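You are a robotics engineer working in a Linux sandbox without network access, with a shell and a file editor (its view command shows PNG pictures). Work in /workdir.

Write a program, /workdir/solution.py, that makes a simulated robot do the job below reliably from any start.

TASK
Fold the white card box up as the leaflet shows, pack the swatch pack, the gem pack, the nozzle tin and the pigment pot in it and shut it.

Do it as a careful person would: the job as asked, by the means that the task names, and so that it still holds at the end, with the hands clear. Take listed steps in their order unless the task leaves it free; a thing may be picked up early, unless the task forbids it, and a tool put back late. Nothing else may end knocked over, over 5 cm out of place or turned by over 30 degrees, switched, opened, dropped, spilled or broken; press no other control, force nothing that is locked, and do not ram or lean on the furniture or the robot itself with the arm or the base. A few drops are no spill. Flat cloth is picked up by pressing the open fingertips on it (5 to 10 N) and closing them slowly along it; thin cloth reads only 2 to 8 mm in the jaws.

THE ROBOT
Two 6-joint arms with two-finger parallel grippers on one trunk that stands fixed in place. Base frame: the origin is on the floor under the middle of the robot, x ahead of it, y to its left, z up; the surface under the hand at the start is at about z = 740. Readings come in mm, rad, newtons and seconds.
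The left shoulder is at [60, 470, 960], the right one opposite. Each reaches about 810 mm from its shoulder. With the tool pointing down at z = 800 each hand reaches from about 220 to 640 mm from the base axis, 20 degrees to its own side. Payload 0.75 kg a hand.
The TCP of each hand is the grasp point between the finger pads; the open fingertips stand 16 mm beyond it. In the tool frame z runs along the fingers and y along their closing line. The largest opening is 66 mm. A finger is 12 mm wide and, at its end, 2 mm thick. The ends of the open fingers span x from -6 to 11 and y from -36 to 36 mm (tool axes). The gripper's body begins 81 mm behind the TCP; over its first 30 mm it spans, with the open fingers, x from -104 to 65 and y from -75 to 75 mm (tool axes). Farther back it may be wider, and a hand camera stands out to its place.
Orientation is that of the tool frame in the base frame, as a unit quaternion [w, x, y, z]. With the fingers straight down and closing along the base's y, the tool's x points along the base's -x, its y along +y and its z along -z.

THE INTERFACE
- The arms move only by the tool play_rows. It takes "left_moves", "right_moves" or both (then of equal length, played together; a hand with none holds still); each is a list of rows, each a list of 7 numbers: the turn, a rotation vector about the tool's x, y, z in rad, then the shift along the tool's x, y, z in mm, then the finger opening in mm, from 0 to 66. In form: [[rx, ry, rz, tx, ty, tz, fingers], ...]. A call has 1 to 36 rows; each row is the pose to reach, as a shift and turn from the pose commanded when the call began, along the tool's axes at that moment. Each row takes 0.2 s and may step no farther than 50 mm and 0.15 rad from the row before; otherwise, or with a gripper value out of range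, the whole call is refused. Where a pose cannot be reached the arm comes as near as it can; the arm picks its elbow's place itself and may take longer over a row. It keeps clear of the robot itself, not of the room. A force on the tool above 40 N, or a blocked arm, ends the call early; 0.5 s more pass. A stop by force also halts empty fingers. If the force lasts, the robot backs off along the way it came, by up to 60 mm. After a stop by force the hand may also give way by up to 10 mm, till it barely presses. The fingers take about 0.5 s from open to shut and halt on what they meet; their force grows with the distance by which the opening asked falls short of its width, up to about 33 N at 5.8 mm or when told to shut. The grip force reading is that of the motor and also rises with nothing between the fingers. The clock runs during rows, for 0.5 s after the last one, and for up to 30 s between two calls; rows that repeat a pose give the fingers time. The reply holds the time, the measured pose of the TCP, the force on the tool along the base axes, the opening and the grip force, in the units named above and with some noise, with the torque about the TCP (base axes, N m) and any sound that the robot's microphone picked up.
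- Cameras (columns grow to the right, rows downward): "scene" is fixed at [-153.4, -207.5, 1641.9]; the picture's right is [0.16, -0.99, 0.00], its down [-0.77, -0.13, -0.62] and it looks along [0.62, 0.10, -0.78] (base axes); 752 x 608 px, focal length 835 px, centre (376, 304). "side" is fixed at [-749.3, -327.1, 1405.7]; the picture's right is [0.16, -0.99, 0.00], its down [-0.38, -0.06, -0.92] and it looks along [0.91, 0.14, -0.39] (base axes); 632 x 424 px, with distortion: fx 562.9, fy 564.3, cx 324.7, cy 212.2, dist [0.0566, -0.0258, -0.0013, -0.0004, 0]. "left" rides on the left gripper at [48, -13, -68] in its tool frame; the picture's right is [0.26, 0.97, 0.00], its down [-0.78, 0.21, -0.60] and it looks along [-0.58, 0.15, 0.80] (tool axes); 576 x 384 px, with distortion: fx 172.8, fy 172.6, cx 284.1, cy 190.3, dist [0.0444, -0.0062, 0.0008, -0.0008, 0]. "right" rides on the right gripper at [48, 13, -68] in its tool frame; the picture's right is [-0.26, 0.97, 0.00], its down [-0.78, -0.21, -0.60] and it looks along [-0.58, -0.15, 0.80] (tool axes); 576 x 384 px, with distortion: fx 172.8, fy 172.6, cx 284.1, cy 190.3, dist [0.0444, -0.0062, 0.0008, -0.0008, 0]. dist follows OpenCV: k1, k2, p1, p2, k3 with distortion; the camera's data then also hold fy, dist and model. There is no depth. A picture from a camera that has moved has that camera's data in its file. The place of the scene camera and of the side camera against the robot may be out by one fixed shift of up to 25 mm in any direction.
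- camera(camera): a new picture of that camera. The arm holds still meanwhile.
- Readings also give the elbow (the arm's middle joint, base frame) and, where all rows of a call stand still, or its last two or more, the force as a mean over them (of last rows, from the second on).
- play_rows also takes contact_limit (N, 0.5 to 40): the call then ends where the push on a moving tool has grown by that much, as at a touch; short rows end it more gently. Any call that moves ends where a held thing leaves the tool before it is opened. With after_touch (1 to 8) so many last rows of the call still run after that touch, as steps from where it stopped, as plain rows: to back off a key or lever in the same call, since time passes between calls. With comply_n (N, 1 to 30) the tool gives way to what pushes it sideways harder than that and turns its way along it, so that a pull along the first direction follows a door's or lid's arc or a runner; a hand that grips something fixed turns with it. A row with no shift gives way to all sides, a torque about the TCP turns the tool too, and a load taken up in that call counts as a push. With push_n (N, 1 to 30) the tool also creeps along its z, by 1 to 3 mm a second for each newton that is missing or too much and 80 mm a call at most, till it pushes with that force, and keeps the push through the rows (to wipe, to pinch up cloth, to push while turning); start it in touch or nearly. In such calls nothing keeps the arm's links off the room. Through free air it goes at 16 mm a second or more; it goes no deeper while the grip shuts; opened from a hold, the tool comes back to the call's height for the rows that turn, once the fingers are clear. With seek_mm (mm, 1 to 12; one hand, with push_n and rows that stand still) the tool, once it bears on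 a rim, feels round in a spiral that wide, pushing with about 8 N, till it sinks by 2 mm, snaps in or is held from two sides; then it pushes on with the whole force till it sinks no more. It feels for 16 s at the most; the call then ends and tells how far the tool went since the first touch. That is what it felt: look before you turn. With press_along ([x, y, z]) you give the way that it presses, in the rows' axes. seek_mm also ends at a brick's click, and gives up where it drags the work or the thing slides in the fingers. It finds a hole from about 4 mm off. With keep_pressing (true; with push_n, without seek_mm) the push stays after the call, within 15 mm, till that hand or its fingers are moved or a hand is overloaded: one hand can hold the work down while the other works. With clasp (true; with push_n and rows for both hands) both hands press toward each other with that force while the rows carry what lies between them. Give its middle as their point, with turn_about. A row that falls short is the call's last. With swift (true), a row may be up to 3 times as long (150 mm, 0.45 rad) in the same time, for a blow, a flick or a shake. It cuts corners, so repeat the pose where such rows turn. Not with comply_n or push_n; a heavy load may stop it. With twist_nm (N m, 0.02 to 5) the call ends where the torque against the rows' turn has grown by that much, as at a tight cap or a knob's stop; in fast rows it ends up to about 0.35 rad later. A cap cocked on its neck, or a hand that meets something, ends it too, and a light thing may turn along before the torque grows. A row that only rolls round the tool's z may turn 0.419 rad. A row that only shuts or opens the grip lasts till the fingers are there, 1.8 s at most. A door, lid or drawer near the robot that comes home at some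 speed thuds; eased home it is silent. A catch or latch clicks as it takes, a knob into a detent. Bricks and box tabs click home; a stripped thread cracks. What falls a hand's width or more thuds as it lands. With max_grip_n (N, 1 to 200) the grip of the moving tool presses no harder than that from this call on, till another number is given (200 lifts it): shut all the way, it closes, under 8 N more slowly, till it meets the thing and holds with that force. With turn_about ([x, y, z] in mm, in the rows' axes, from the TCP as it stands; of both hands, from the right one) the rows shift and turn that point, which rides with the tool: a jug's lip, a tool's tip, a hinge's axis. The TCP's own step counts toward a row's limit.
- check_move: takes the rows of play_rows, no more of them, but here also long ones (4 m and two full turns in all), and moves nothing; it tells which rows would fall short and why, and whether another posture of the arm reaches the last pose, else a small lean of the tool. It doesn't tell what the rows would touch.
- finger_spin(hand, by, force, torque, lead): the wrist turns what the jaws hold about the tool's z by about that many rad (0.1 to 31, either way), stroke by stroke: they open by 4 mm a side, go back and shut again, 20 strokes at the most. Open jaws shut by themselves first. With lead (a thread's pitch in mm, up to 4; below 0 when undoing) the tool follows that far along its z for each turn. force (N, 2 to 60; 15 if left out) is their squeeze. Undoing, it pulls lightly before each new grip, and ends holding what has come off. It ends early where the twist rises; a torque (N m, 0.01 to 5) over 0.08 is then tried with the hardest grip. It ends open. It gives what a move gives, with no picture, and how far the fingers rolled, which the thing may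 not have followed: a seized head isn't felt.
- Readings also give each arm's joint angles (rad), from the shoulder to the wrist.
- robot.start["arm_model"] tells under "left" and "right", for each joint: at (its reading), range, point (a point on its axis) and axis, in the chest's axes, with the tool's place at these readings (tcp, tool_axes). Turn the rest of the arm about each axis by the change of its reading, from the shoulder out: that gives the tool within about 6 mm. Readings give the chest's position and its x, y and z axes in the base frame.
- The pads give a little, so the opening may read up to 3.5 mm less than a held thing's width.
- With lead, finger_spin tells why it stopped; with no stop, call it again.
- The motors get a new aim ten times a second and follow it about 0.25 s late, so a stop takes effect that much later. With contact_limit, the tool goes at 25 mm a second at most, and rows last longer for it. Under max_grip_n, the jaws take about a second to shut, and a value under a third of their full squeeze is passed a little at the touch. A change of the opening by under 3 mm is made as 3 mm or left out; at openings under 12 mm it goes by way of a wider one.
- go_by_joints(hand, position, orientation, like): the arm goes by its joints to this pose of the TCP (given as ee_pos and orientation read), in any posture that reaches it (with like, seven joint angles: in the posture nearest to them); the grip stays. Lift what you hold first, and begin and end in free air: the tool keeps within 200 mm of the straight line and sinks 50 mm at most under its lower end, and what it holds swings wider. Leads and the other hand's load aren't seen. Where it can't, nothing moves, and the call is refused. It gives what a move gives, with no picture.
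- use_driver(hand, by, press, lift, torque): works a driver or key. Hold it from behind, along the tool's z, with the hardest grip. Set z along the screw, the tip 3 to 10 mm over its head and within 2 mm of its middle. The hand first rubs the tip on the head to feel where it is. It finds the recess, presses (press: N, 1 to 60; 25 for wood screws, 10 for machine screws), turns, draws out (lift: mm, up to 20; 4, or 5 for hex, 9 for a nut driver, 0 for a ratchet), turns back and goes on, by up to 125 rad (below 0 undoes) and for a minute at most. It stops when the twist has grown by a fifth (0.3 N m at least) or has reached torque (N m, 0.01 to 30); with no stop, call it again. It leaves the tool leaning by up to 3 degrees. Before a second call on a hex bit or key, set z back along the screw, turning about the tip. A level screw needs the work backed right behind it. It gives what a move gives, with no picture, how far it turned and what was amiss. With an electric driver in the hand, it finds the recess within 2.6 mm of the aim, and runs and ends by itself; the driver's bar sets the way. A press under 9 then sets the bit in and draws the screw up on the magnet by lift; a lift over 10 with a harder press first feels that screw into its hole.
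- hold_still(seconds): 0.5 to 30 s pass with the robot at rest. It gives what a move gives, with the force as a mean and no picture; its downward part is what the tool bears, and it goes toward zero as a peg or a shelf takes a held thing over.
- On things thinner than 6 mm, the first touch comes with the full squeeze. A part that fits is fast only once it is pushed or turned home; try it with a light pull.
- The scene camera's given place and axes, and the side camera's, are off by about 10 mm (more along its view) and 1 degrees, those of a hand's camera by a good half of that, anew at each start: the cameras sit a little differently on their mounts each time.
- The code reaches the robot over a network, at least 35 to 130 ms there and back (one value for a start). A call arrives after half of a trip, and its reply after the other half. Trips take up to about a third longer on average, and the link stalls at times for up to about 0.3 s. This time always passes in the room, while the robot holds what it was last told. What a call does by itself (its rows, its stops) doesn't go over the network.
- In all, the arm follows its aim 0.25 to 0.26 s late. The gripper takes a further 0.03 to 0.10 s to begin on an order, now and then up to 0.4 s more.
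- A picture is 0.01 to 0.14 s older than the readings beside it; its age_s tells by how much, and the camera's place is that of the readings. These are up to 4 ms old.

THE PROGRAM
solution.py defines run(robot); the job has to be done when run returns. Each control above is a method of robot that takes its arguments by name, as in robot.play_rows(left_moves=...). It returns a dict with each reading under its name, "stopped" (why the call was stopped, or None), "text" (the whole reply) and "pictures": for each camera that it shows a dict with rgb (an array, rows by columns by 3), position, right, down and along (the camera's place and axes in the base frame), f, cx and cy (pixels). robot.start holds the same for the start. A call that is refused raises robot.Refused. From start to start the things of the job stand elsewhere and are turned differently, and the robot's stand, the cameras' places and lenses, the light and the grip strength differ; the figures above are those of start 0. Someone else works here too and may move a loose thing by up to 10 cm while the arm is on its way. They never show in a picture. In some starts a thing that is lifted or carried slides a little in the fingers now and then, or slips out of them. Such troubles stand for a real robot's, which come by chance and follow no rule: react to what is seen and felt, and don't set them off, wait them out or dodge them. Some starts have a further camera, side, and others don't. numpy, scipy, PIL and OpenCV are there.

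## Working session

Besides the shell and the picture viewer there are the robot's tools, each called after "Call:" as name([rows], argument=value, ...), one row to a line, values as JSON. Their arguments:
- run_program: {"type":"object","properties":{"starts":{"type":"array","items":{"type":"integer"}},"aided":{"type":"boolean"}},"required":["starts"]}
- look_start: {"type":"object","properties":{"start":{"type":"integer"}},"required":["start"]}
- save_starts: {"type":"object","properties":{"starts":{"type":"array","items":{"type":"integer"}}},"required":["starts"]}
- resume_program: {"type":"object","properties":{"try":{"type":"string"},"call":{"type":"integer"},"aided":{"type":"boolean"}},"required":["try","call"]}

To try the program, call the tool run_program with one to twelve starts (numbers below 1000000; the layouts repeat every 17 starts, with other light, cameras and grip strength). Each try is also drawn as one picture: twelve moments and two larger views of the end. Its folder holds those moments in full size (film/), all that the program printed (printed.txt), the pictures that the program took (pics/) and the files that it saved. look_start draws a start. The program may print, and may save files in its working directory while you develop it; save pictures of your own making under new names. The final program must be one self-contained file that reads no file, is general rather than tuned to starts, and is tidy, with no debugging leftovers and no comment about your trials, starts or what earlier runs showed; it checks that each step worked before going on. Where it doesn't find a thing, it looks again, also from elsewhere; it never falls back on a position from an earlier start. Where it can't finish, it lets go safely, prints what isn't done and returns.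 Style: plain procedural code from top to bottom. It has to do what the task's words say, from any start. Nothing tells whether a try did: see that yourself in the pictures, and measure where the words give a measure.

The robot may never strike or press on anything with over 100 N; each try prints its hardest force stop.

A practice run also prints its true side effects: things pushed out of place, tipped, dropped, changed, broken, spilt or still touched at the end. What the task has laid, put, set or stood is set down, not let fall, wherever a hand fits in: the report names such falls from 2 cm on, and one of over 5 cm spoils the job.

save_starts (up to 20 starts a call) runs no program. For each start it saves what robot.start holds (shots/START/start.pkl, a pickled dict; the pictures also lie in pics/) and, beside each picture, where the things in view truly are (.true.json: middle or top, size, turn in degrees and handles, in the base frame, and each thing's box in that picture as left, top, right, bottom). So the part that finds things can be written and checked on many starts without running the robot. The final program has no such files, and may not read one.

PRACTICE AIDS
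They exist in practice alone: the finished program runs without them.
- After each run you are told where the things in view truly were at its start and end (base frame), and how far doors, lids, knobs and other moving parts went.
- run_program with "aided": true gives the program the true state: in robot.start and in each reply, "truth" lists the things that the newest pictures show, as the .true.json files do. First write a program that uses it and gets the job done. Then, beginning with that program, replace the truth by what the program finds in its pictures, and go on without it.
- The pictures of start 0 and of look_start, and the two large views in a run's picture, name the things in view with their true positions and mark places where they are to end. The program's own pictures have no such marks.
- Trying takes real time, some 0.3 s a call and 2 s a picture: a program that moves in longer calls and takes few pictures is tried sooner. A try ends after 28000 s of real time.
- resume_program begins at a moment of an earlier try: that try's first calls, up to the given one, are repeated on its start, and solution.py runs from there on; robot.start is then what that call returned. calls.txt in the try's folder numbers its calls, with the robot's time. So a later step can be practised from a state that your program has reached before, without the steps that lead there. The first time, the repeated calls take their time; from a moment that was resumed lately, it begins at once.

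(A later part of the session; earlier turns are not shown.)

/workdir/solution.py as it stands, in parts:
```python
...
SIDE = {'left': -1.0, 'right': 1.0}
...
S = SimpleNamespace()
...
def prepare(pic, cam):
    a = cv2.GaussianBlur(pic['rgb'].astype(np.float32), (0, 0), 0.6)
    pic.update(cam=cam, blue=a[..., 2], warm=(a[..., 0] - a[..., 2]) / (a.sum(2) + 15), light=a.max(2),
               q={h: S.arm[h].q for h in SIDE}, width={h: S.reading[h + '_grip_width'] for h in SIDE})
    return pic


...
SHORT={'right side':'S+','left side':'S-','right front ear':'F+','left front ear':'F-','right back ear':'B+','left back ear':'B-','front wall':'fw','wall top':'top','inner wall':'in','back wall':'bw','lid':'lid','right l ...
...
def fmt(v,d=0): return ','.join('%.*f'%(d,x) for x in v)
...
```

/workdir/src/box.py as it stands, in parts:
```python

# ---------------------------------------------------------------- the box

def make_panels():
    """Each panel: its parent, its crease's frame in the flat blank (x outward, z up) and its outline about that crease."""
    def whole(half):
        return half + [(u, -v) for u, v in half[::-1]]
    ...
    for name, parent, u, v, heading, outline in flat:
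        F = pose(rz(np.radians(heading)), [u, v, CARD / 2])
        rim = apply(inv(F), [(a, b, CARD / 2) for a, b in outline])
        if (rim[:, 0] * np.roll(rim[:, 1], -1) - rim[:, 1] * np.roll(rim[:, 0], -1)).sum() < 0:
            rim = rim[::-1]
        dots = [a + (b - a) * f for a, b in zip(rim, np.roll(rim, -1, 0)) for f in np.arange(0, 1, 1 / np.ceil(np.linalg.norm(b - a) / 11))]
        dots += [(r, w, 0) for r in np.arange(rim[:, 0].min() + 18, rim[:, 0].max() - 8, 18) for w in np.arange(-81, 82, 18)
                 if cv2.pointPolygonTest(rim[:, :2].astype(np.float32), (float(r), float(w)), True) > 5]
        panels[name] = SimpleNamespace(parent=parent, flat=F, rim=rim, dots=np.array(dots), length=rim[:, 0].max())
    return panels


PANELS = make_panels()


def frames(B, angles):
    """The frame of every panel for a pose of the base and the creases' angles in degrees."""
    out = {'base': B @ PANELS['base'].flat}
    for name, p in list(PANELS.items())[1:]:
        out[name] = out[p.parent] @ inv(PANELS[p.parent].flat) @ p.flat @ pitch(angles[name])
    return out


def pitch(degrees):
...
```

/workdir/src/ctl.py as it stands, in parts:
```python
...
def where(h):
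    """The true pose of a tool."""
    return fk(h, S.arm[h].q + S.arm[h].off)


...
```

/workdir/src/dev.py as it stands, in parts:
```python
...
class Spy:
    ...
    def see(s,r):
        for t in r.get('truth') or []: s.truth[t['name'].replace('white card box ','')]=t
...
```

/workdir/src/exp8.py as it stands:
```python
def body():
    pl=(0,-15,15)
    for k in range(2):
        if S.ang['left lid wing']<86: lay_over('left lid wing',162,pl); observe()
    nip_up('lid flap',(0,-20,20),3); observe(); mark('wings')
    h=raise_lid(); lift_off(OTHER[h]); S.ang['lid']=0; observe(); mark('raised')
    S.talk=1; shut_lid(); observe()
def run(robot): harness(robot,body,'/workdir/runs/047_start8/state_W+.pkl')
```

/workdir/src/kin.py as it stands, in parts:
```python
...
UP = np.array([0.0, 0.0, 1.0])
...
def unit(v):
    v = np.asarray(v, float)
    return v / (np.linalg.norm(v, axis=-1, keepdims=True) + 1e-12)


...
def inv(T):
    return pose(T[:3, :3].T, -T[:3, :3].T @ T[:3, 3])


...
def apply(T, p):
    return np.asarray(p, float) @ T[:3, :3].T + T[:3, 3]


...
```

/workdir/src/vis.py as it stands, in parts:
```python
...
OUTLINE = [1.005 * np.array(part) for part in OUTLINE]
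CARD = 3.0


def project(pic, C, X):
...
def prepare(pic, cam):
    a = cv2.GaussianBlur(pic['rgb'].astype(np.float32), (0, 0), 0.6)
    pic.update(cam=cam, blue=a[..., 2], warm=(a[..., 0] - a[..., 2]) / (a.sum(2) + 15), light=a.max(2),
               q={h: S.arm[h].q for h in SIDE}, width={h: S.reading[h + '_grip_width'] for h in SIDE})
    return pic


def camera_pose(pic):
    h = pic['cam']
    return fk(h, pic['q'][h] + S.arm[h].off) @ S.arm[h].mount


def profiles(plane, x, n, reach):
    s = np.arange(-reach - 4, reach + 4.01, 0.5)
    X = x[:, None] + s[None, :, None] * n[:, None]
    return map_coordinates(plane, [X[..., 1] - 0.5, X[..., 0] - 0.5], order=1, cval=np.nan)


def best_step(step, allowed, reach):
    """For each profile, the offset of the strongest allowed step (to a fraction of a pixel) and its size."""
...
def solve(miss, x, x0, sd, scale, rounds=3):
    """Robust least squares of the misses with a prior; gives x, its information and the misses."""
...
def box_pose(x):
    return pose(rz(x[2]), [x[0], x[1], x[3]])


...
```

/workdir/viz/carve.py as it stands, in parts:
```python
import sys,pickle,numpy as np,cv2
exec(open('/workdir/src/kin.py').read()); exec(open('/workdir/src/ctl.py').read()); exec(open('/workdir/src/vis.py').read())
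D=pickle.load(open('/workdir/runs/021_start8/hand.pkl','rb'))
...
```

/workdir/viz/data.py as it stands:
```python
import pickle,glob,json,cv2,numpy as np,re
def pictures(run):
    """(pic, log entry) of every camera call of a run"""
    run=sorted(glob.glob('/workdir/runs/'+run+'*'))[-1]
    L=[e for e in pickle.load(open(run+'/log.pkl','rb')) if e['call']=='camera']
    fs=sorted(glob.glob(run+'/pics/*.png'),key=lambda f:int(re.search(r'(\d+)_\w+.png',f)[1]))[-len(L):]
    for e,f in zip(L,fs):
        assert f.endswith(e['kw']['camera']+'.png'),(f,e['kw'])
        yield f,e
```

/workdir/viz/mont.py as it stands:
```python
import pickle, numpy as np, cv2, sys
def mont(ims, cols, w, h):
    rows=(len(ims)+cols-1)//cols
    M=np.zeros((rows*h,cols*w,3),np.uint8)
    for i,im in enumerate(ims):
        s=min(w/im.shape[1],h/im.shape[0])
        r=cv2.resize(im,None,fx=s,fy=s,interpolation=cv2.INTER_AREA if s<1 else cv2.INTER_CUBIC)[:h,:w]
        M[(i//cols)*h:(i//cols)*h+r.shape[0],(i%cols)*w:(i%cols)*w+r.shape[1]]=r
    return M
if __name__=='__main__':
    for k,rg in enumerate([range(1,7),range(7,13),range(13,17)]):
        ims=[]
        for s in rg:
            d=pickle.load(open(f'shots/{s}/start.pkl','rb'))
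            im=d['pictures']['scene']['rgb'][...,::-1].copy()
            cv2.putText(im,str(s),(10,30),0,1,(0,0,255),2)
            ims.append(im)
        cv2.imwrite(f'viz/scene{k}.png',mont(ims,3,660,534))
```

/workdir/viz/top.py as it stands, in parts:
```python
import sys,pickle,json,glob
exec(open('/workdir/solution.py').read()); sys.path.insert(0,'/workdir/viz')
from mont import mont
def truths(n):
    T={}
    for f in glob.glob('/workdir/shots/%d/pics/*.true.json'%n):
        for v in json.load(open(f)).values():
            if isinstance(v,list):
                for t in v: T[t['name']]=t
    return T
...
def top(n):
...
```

View /workdir/viz/a.png

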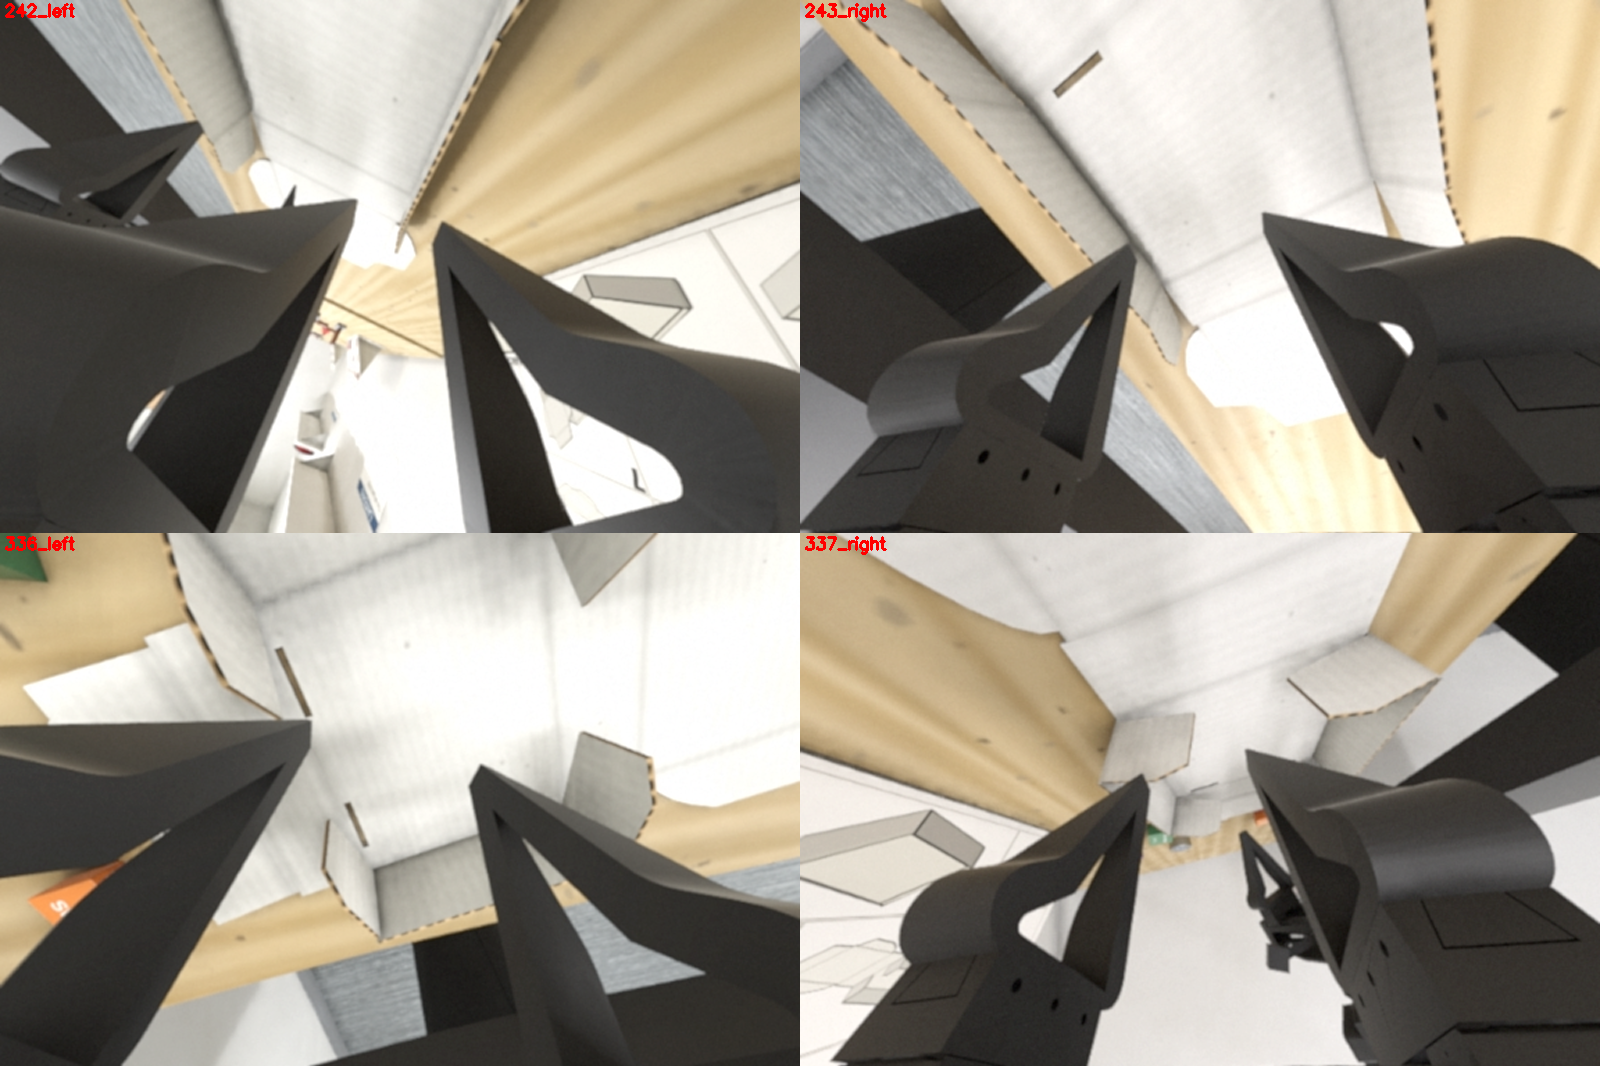

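```bash
cd /workdir && mkdir -p old && cp -r src old/src5 && python3 - <<'E'
s=open('src/box.py').read()
old=s[s.index("        panels[name] = SimpleNamespace(parent=parent"):s.index("PANELS = make_panels()")]
new='''        panels[name] = SimpleNamespace(parent=parent, flat=F, rim=rim, dots=np.array(dots), length=rim[:, 0].max())
    for name, p in panels.items():
        creases = [inv(c.flat) @ p.flat for n, c in panels.items() if name in (n, c.parent) and n != 'base']
        hull = np.pad(cv2.convexHull(p.rim[:, :2].astype(np.float32))[:, 0], ((0, 0), (0, 1)))
        ends = np.roll(hull, -1, 0)
        p.normals = np.r_[np.cross(unit(ends - hull), UP), [UP, -UP]]
        p.offsets = np.r_[(p.normals[:-2] * hull).sum(1), CARD / 2, CARD / 2]
        p.white = np.array([any(max(abs(apply(T, [a, b])[:, 0])) < 1 for T in creases) for a, b in zip(hull, ends)] + [True, True])
        edges = [(a + unit(b - a) * s + z * UP, unit(b - a)) for a, b in zip(p.rim, np.roll(p.rim, -1, 0))
                 for s in np.arange(2.5, np.linalg.norm(b - a) - 2, 4) for z in (CARD / 2, -CARD / 2)]
        p.edge, p.tangent = np.swapaxes(edges, 0, 1)
    return panels


'''
s=s.replace(old,new)
s=s.replace("# ---------------------------------------------------------------- the box\n","# ---------------------------------------------------------------- the box\n\nCARD = 3.0\n\n")
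s+='''

def family(names):
    """The panels named and all that hang on them."""
    out = []
    for n, p in PANELS.items():
        out += [n] * (n in names or p.parent in out)
    return out


def shows_white(eye, X, F):
    """Whether the rays from an eye through the points X first meet a face of the card, not a cut edge or the table."""
    near, white = np.full(len(X), np.inf), np.zeros(len(X), bool)
    for name, p in PANELS.items():
        N = p.normals @ F[name][:3, :3].T
        slope = (X - eye) @ N.T + 1e-9
        t = (p.offsets - N @ (eye - F[name][:3, 3])) / slope
        enter = np.where(slope < 0, t, 0)
        hit = enter.max(1) < np.minimum(near, np.where(slope > 0, t, np.inf).min(1))
        near[hit], white[hit] = enter[hit].max(1), p.white[enter[hit].argmax(1)]
    return white
'''
open('src/box.py','w').write(s)
E
cat > src/see.py <<'E'

# ---------------------------------------------------------------- seeing the box

HINGES = list(PANELS)[1:]


def place_of(B):
    return np.array([B[0, 3], B[1, 3], np.arctan2(B[1, 0], B[0, 0]), B[2, 3]])


def edges_seen(pic, C, F, names, reach):
    """Where the picture shows the edges of these panels: their panel, own point, pixel, normal, offset and whether each was found."""
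    which = np.concatenate([np.full(len(PANELS[n].edge), list(PANELS).index(n)) for n in names])
    own = np.concatenate([PANELS[n].edge for n in names])
    X = np.concatenate([apply(F[n], PANELS[n].edge) for n in names])
    T = np.concatenate([PANELS[n].tangent @ F[n][:3, :3].T for n in names])
    eye, at = C[:3, 3], project(pic, C, X)
    k = np.flatnonzero(((X - eye) @ C[:3, 2] > 15) & (pixels(pic['open'], at) > 0.9) & (np.linalg.norm(np.cross(T, unit(X - eye)), axis=1) > 0.4))
    aside = unit(np.cross(T[k], X[k] - eye)) * np.linalg.norm(X[k] - eye, axis=1, keepdims=True) / pic['f']
    white = shows_white(eye, np.concatenate([X[k] + f * aside for f in (-1, -0.2, 0.2, 1)]), F).reshape(4, -1)
    step = (white[0] == white[1]) & (white[1] != white[2]) & (white[2] == white[3])
    k, aside = k[step], (aside * np.where(white[0], 1, -1)[:, None])[step]
    n = unit(project(pic, C, X[k] + 0.5 * T[k]) - at[k])[:, ::-1] * [-1, 1]
    n *= np.sign(((project(pic, C, X[k] + aside) - at[k]) * n).sum(1, keepdims=True))
    v, warm, free = [profiles(pic[plane], at[k], n, reach) for plane in ('white', 'warm', 'open')]
    drop = v[:, 6:-10] - v[:, 10:-6]
    allowed = (drop > 0.2 * v[:, 6:-10] + 3) & (warm[:, 4:-12] < 0.09) & (warm[:, 11:-5] > warm[:, 4:-12] + 0.015) & (free[:, 8:-8] > 0.9)
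    off, size = best_step(drop, allowed, reach)
    return SimpleNamespace(which=which[k], own=own[k], at=at[k] + off[:, None] * n, n=n, off=off, found=size > 0)


def misses(pic, C, F, e):
    T = np.array(list(F.values()))[e.which[e.found]]
    X = (T[:, :3, :3] @ e.own[e.found, :, None])[..., 0] + T[:, :3, 3]
    return ((project(pic, C, X) - e.at[e.found]) * e.n[e.found]).sum(1)


def support(pics, B, angles, names, reach=3):
    """How much the pictures speak for the edges of these panels."""
    seen = [edges_seen(pic, camera_pose(pic), frames(B, angles), names, reach) for pic in pics]
    return sum((e.found * np.exp(-2 * (e.off / reach) ** 2) - 0.3).sum() for e in seen)


def fit_box(pics, B, angles, names, reaches):
    """The base's pose and the creases' angles from the edges of the panels named, with the share of them that agrees."""
    free = [n for n in HINGES if angles[n] != 0]
    x = x0 = np.r_[place_of(B)[:3], [angles[n] for n in free]]
    views = [(pic, camera_pose(pic)) for pic in pics]

    def shape(y):
        return box_pose(np.r_[y[:3], B[2, 3]]), {**angles, **dict(zip(free, y[3:]))}

    def miss(y):
        F = frames(*shape(y))
        return np.concatenate([misses(pic, C, F, e) for (pic, C), e in zip(views, seen)])
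    for reach in reaches:
        seen = [edges_seen(pic, C, frames(*shape(x)), names, reach) for pic, C in views]
        x, H, r = solve(miss, x, x0, [8, 8, 0.06] + [2.0] * len(free), max(reach / 5, 0.6), 2)
    agree = np.bincount(np.concatenate([e.which[e.found] for e in seen])[np.abs(r) < 1.3], minlength=len(PANELS))
    count = np.bincount(np.concatenate([e.which for e in seen]), minlength=len(PANELS))
    return SimpleNamespace(B=shape(x)[0], angles=shape(x)[1], agree=dict(zip(PANELS, agree)), count=dict(zip(PANELS, count)),
                           share=agree.sum() / (count.sum() + 10), sd=np.sqrt(np.diag(np.linalg.inv(H))))


def see_box(pics, B, angles, ranges):
    """Fit the box, where each crease in `ranges` may stand anywhere between two angles."""
    fit = fit_box(pics, B, angles, [n for n in PANELS if n not in family(ranges)], (14, 9, 5, 3))
    angles = fit.angles
    for name in [n for n in HINGES if n in ranges or angles[n] != 0]:
        tries = np.arange(*ranges.get(name, (angles[name] - 15, angles[name] + 16)), 3.0) + 1e-3
        names = [n for n in family([name]) if n == name or n not in family(set(ranges) - {name})]
        scores = [support(pics, fit.B, {**angles, name: a}, names) - abs(a - angles[name]) / (15 if name in ranges else 4) for a in tries]
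        angles[name] = tries[np.argmax(scores)]
    return fit_box(pics, fit.B, angles, list(PANELS), (4, 3, 2))
E
python3 - <<'E'
s=open('/workdir/src/vis.py').read()
s=s.replace("CARD = 3.0\n","")
s=s.replace("""    pic.update(cam=cam, blue=a[..., 2], warm""","""    dark = cv2.morphologyEx((a.max(2) < 90).astype(np.uint8), cv2.MORPH_OPEN, np.ones((7, 7)))
    pic.update(cam=cam, white=a[..., 2] - 0.6 * a[..., 0], open=1.0 - cv2.dilate(dark, np.ones((7, 7))), blue=a[..., 2], warm""")
s=s.replace("""def profiles(plane, x, n, reach):
    s = np.arange(-reach - 4, reach + 4.01, 0.5)
    X = x[:, None] + s[None, :, None] * n[:, None]
    return map_coordinates(plane, [X[..., 1] - 0.5, X[..., 0] - 0.5], order=1, cval=np.nan)
""","""def pixels(plane, x):
    return map_coordinates(plane, [x[..., 1] - 0.5, x[..., 0] - 0.5], order=1, cval=np.nan)


def profiles(plane, x, n, reach):
    return pixels(plane, x[:, None] + np.arange(-reach - 4, reach + 4.01, 0.5)[:, None] * n[:, None])
""")
open('/workdir/src/vis.py','w').write(s)
E
cat > mk.sh <<'E'
#!/bin/bash
cd /workdir; cat src/kin.py src/ctl.py src/box.py src/vis.py src/see.py $(ls src/find.py src/plan.py src/task.py src/job.py 2>/dev/null) src/dev.py $1 > solution.py; python3 -m py_compile solution.py
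E
./mk.sh src/exp8.py; cat runs/032_start8/pics/242_left.json | head -c 600; python3 - <<'E'
import sys; sys.path.insert(0,'/workdir/viz')
from data import *
for run in ('032','033','044','047','051'):
    print(run,[f.split('/')[-1][:-4] for f,e in pictures(run) if 'scene' not in f])
f,e=next(pictures('051')); print(e.keys(), e['r'].keys()); print(e['r']['truth'][:3])
E
```

```text
{"position": [482.6, 147.9, 912.3], "right": [0.852, 0.372, -0.3685], "down": [0.4901, -0.3193, 0.8111], "along": [0.1841, -0.8716, -0.4544], "f": 172.8, "cx": 284.1, "cy": 190.3, "fy": 172.6, "dist": [0.0444, -0.0062, 0.0008, -0.0008, 0], "model": "radial", "age_s": 0.027}032 ['203_right', '206_right', '214_left', '215_right', '231_left', '234_left', '242_left', '243_right', '266_left', '267_right', '290_left', '291_right', '313_left', '314_right', '336_left', '337_right']
033 ['357_right', '365_left', '366_right', '384_left', '392_left', '393_right', '408_left', '414_left', '415_right', '419_left', '421_left', '423_left', '425_left', '427_left', '429_left']
044 ['460_left', '461_right', '469_right', '472_right', '479_left', '480_right', '487_right', '490_right', '497_left', '498_right', '505_right', '508_right', '515_left', '516_right', '522_right', '525_right', '532_left', '533_right']
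047 ['478_right', '484_right', '491_right', '496_left', '497_right', '505_right', '512_left', '513_right', '525_right', '531_right', '537_right', '543_left', '544_right', '552_right', '559_left', '560_right', '571_right', '577_right', '583_right', '588_left', '589_right', '598_right', '605_left', '606_right']
051 ['570_right', '577_left', '578_right', '590_right', '596_right', '602_right', '607_left', '608_right', '626_right', '637_left', '638_right', '657_left', '663_left', '667_left', '671_left', '677_left', '683_left', '693_left', '694_right']
dict_keys(['n', 'call', 'kw', 'r', 'arm', 'B', 'ang']) dict_keys(['stopped', 'taken', 'truth'])
[{'name': 'white card box', 'centre': [413.0, 24.0, 742.0], 'size': [173.0, 153.0, 3.0], 'yaw': -175.0, 'tilt': 0, 'foot_top_z': [740.0, 743.0]}, {'name': 'swatch pack', 'centre': [340.0, 253.0, 750.0], 'size': [72.0, 38.0, 20.0], 'yaw': -175.0, 'tilt': 0, 'foot_top_z': [740.0, 760.0]}, {'name': 'white card box inside', 'top': [413.0, 22.0, 743.0], 'size': [146.0, 116.0], 'yaw': -175.0}]
```

```bash
cd /workdir && cat > viz/tsee.py <<'E'
import sys,json,time; sys.path.insert(0,'/workdir/viz')
exec(open('/workdir/solution.py').read())
from data import pictures
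from mont import mont
def load(f,e):
    pic=json.load(open(f[:-4]+'.json')); pic['rgb']=cv2.imread(f)[...,::-1].copy()
    S.arm={h:SimpleNamespace(**a) for h,a in e['arm'].items()}; S.reading={h+'_grip_width':S.arm[h].grip for h in SIDE}
    return prepare(pic,e['kw']['camera'])
def overlay(pic,B,angles,tag='',z=2):
    im=cv2.resize(pic['rgb'][...,::-1],None,fx=z,fy=z,interpolation=cv2.INTER_CUBIC); C=camera_pose(pic); F=frames(B,angles)
    e=edges_seen(pic,C,F,list(PANELS),2)
    for a,o,n,f in zip(e.at,e.off,e.n,e.found):
        p=(a-o*n)*z; cv2.circle(im,(int(p[0]),int(p[1])),1,(0,200,0) if f and abs(o)<1.3 else (0,0,255),-1)
    cv2.putText(im,tag,(4,20),0,.7,(0,0,255),2); return im
if __name__=='__main__':
    rng=np.random.default_rng(0); ims=[]; show=sys.argv[2:]
    for run in sys.argv[1].split(','):
        A=None
        for f,e in pictures(run):
            T={t['name'].replace('white card box ',''):t for t in e['r'].get('truth') or []}
            A=A or {k:e['ang'].get(k,0) for k in PANELS}
            for k in PANELS:
                if k in T: A[k]=T[k]['now']
            name=f.split('/')[-1][:-4]
            if 'white card box' in T: b=T['white card box']; x=np.array([*b['centre'][:2],np.radians(b['yaw']-90),740.])
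            if 'scene' in f or e['arm'][e['kw']['camera']]['push'].any(): continue
            pic=load(f,e); A0={k:(v+rng.uniform(-8,8) if abs(v)>2 else 0) for k,v in A.items()}
            t=time.time(); fit=see_box([pic],box_pose(x+rng.uniform(-1,1,4)*[4,4,.03,0]),A0,{})
            d=place_of(fit.B)-x; d[2]=(d[2]+np.pi)%(2*np.pi)-np.pi
            print(name,'%.1fs share %.2f n%d'%(time.time()-t,fit.share,sum(fit.agree.values())),fmt(d[:3]*[1,1,57.3],1),' '.join('%s%d%+d(%d)'%(SHORT[k],A[k],round(fit.angles[k]-A[k]),fit.agree[k]) for k in HINGES if A0[k] and fit.count[k]>4))
            if name in show: ims.append(overlay(pic,fit.B,fit.angles,name))
    if ims: cv2.imwrite('/workdir/viz/a.png',mont(ims,2,860,574))
E
python3 viz/tsee.py 032,051 290_left 336_left 337_right 578_right 607_left 693_left
```

```text
203_right 0.2s share 0.69 n140 -2.9,-5.4,-0.6 S+141-2(58) F+-13-1(6) B+-13-7(6) S-74-4(60)
206_right 0.2s share 0.68 n83 -3.3,-5.1,0.3 S+146+4(16) F+-27-8(4) S-74-2(41)
214_left 0.3s share 0.90 n157 -3.5,-1.8,-0.5 in11+0(38) S+87+0(24) B+-13+0(34) S-74+1(17)
215_right 0.3s share 0.92 n151 -2.9,-2.8,-0.6 in11+3(9) S+87-1(84) B+-13-1(6) S-74-1(33)
231_left 0.2s share 0.81 n107 -3.2,-6.1,-0.6 S+87+2(4) S-140+0(46) F--11+1(15) B--11+0(13)
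234_left 0.2s share 0.68 n88 -3.9,-4.1,-0.8 S-145+0(48) F--24+1(19) B--24-2(9)
242_left 0.3s share 0.86 n214 -3.7,-3.4,-0.5 S+87+1(19) B+-13-1(26) S-85+0(36) B--9+0(18)
243_right 0.3s share 0.81 n197 -3.7,-3.5,-0.7 S+87+1(26) F+-13+1(23) B+-13-1(31) S-85+0(19) B--9-1(17)
266_left 0.2s share 0.69 n97 -3.7,-2.1,-0.4 in11+3(19) S+76-1(17) F+82+0(30) F--9+0(26)
267_right 0.3s share 0.60 n81 -2.1,-0.9,0.1 in11+0(20) S+76-7(0) F+82+10(4) B+-13-2(9) S-85+2(15) F--9+0(20)
290_left 0.3s share 0.76 n198 -3.8,-3.7,-0.7 S+76-1(2) F+82-1(48) S-71+3(30) F-84+2(30)
291_right 0.3s share 0.79 n176 -4.2,-4.3,-0.7 in11-6(7) S+76+1(22) F+82-2(34) B+-13-1(17) S-71+0(26)
313_left 0.3s share 0.87 n113 -3.6,-2.6,-0.5 in11+0(19) S+74+0(18) F+82+1(12) S-71+1(10) F-84+0(33) B--9+0(10)
314_right 0.3s share 0.92 n187 -5.1,-1.6,-0.3 in11+0(8) S+74+1(23) F+82+2(10) B+85+2(24) S-71-5(35) B--9-5(45)
336_left 0.3s share 0.81 n164 -3.6,-3.0,-0.4 in11+0(24) S+74+0(17) F+82+0(34) B+85+0(30) F-84-2(14) B-84-5(6)
337_right 0.3s share 0.73 n170 -4.1,-1.5,-0.6 S+74+0(10) B+85+1(49) S-71+1(18) F-84-1(19) B-84+3(32)
577_left 0.3s share 0.76 n60 -3.1,-4.5,-0.9 fw89+5(18) S-89+3(33)
578_right 0.4s share 0.88 n183 -2.6,-2.2,-1.1 top85-12(64) W+91-1(5) S-89+0(18) B-84+2(19) W-86+0(24)
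607_left 0.3s share 0.74 n60 -2.7,-4.6,-0.6 fw89+7(17) S-89+3(34)
608_right 0.2s share 0.84 n71 -3.1,-1.4,-0.7 flap61-1(46) S-89-4(4) B-84+3(5) W-86+1(5)
626_right 0.2s share 0.88 n74 -3.4,-3.5,-0.6 flap61+1(47) W+93-1(14) W-86-2(6)
637_left 0.4s share 0.92 n123 -2.1,-2.7,-0.4 fw89+0(20) top85-5(19) bw21+2(6) S+89-1(21) B+85+0(37) S-89+1(17)
638_right 0.3s share 0.78 n90 -3.9,-3.6,-0.2 bw21+1(14) flap61+3(0) W+91-1(29) W-86+2(40)
657_left 0.5s share 0.81 n92 -2.8,0.4,-0.7 fw89-8(31) lid53+3(29) flap78+1(32)
677_left 0.5s share 0.81 n67 0.4,-2.2,-0.1 fw89+1(25) lid79+2(29) flap93+7(11)
683_left 0.4s share 0.80 n39 -5.5,-0.9,-0.7 fw89+3(20) lid93+1(13)
693_left 0.6s share 0.94 n155 -4.8,-7.4,-0.8 fw89-5(32) bw87+5(31) lid94-9(40) flap84+1(6) F+89+2(19) S-89+5(7) B-89-13(6) W-88+1(10)
694_right 0.8s share 0.62 n116 -4.1,1.8,-0.5 top85+3(0) bw87-12(50) S+89+1(7) S-89+0(16)
```

View /workdir/viz/a.png

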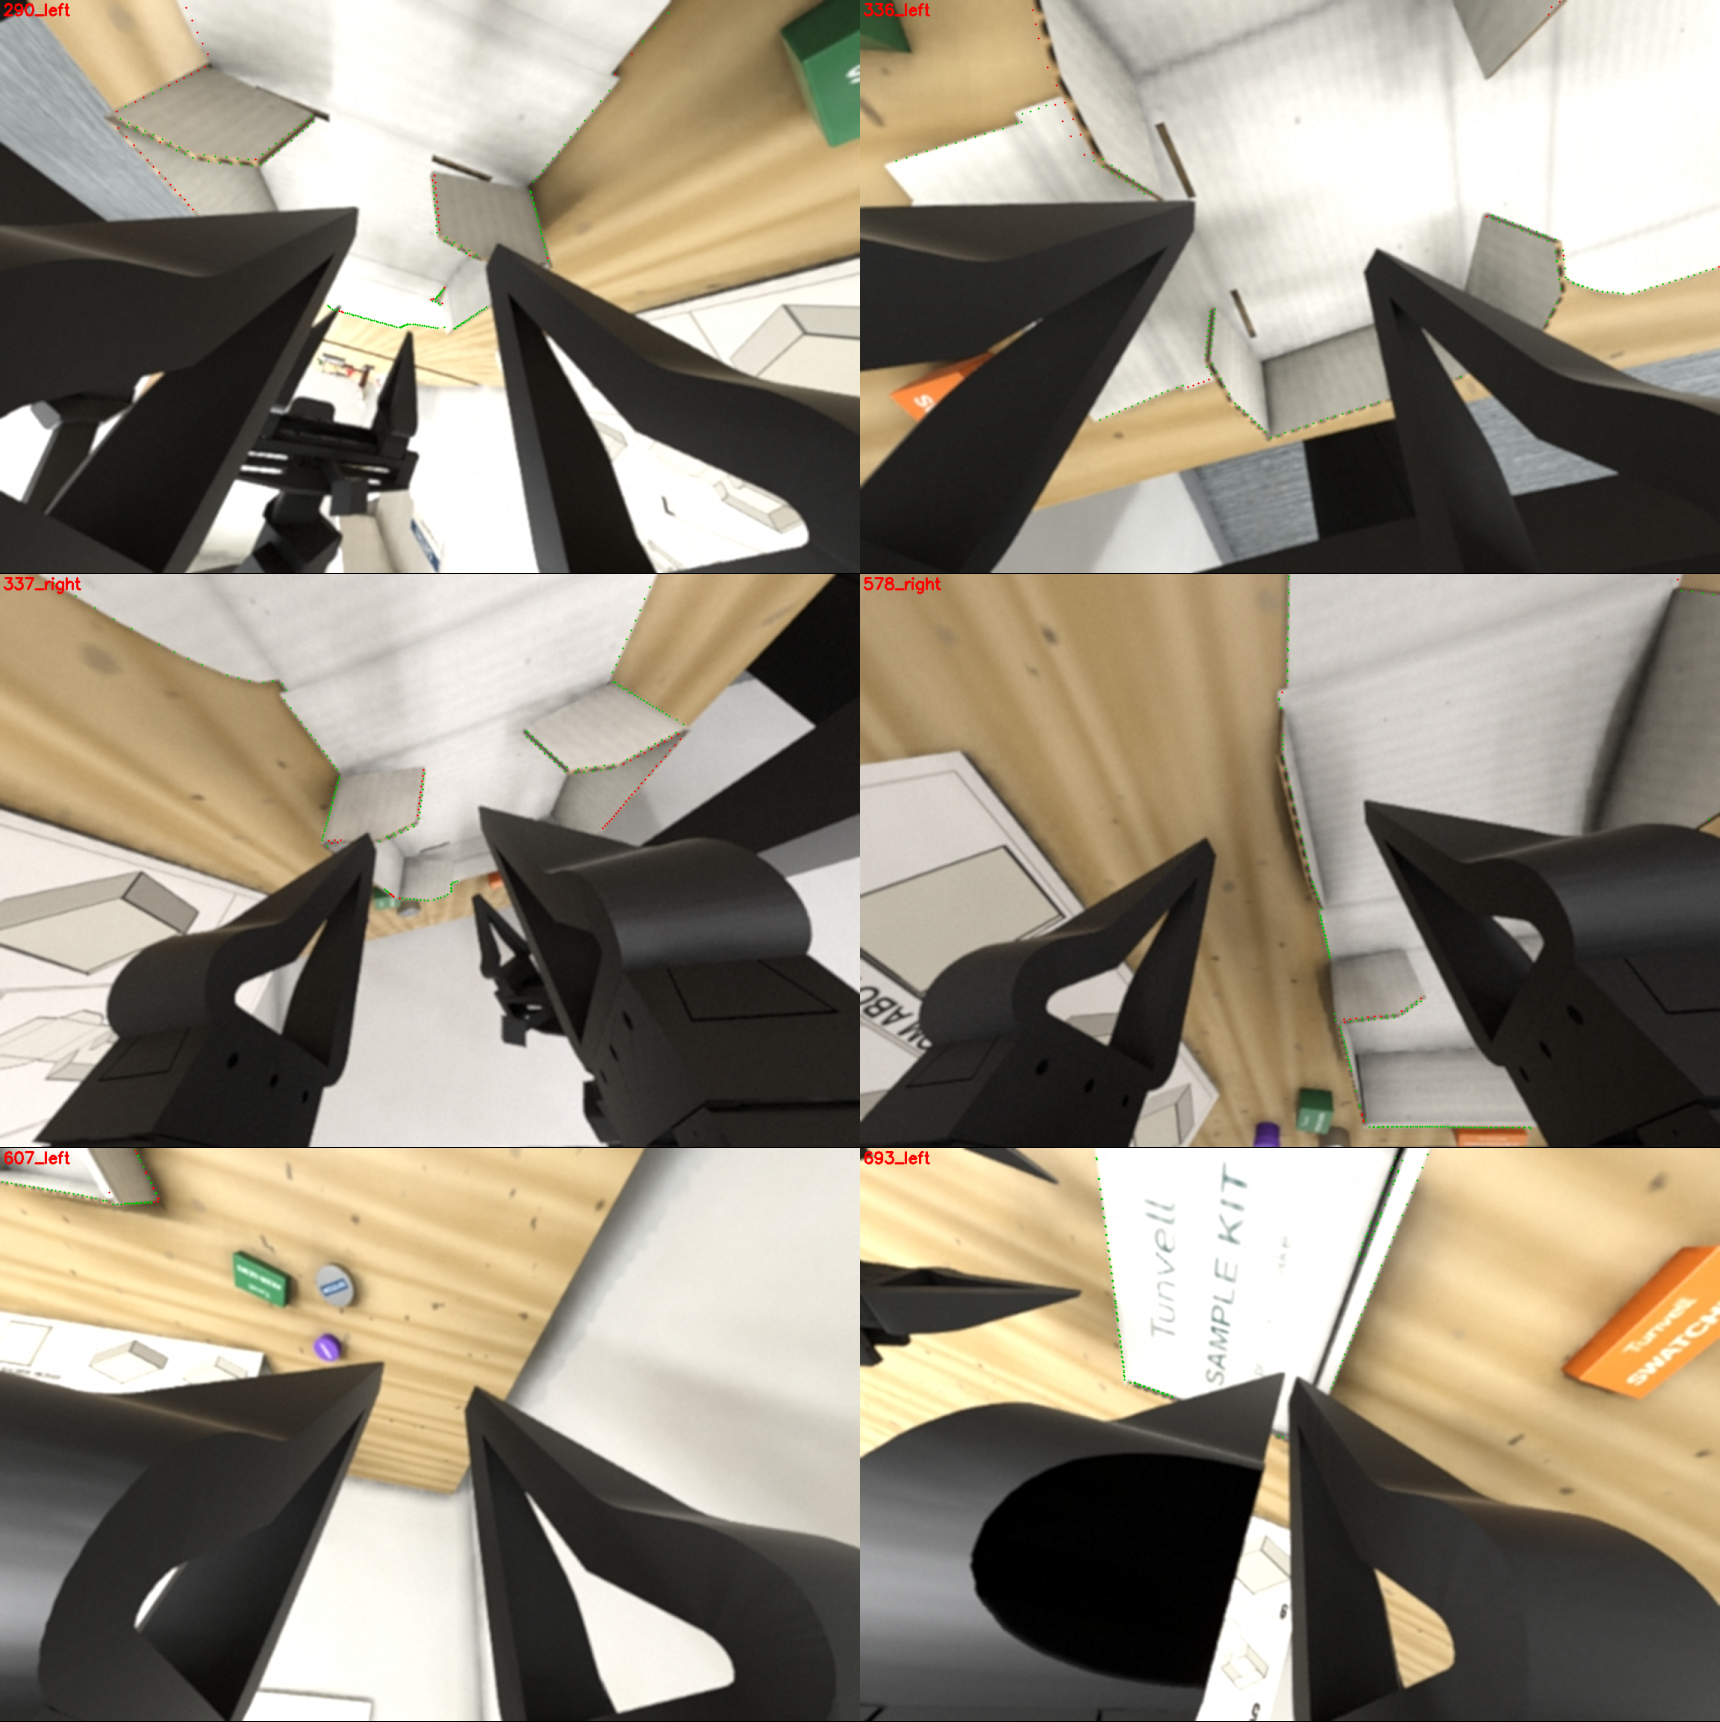

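```bash
cd /workdir && sed -i 's/\[8, 8, 0.06\] + \[2.0\]/[8, 8, 0.06] + [4.0]/' src/see.py && ./mk.sh src/exp8.py && cat > /tmp/a.py <<'E'
exec(open('/workdir/viz/top.py').read().split("if __name__")[0])
names=set()
for n in range(1,18):
    T=truths(n); names|={k for k in T if not k.startswith('white card box')}
    b=T['white card box']; B=box_pose([*b['centre'][:2],np.radians(b['yaw']-90),740]); l=[t for k,t in T.items() if 'leaf' in k]
    st=pickle.load(open('/workdir/shots/%d/start.pkl'%n,'rb'))
    print(n,b['centre'][:2],round(b['yaw']-90)%360,'leaf',l and (l[0]['centre'],l[0]['yaw'],fmt(apply(inv(B),l[0]['centre'])[:2])),[fmt(apply(inv(B),T[k]['centre'])[:2]) for k in ('swatch pack','gem pack','nozzle tin','pigment pot') if k in T])
print(names, l)
E
python3 /tmp/a.py; python3 viz/top.py 1 2 4 10 12 14 17 7
```

```text
1 [295.0, -124.0] 32 leaf [] ['299,-1', '512,67', '393,8', '280,91']
2 [333.0, -16.0] 96 leaf [] ['302,-179', '252,-86', '428,-147', '416,24']
3 [378.0, -55.0] 57 leaf [] ['253,-0', '268,185', '326,260', '353,77']
4 [304.0, -179.0] 77 leaf [] ['184,-204', '418,-302', '255,-21', '315,-165']
5 [487.0, -49.0] 105 leaf [] ['346,-226', '267,-8', '317,110', '385,-8']
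6 [344.0, -154.0] 113 leaf [] ['374,-46', '280,-250', '423,-148', '283,-127']
7 [454.0, -114.0] 113 leaf [] ['295,-182', '218,-344', '274,83', '505,-69']
8 [451.0, -26.0] 92 leaf [] ['283,101', '233,-102', '328,-88', '308,-180']
9 [320.0, -30.0] 121 leaf [] ['140,-260', '320,-113', '244,-288', '47,-240']
10 [293.0, -180.0] 21 leaf [] ['232,172', '321,73', '307,-186', '241,95']
11 [367.0, -51.0] 120 leaf [] ['224,-114', '182,-240', '70,-208', '413,-94']
12 [286.0, -304.0] 28 leaf ([501.0, -502.0, 873.0], -149.0, '97,-276') ['175,173', '257,-18', '327,211', '312,292']
13 [418.0, -43.0] 91 leaf [] ['354,36', '323,-160', '406,-49', '155,-168']
14 [342.0, -120.0] 79 leaf [] ['434,-228', '0,-216', '296,-74', '246,-126']
15 [344.0, -46.0] 69 leaf [] ['389,25', '388,211', '308,125', '231,195']
16 [436.0, -69.0] 85 leaf [] ['456,62', '327,-20', '254,155', '350,88']
17 [376.0, -154.0] 40 leaf [] ['228,-193', '360,149', '211,173', '360,58']
{'gem pack', 'pigment pot', 'nozzle tin', 'box leaflet', 'swatch pack'} []
```

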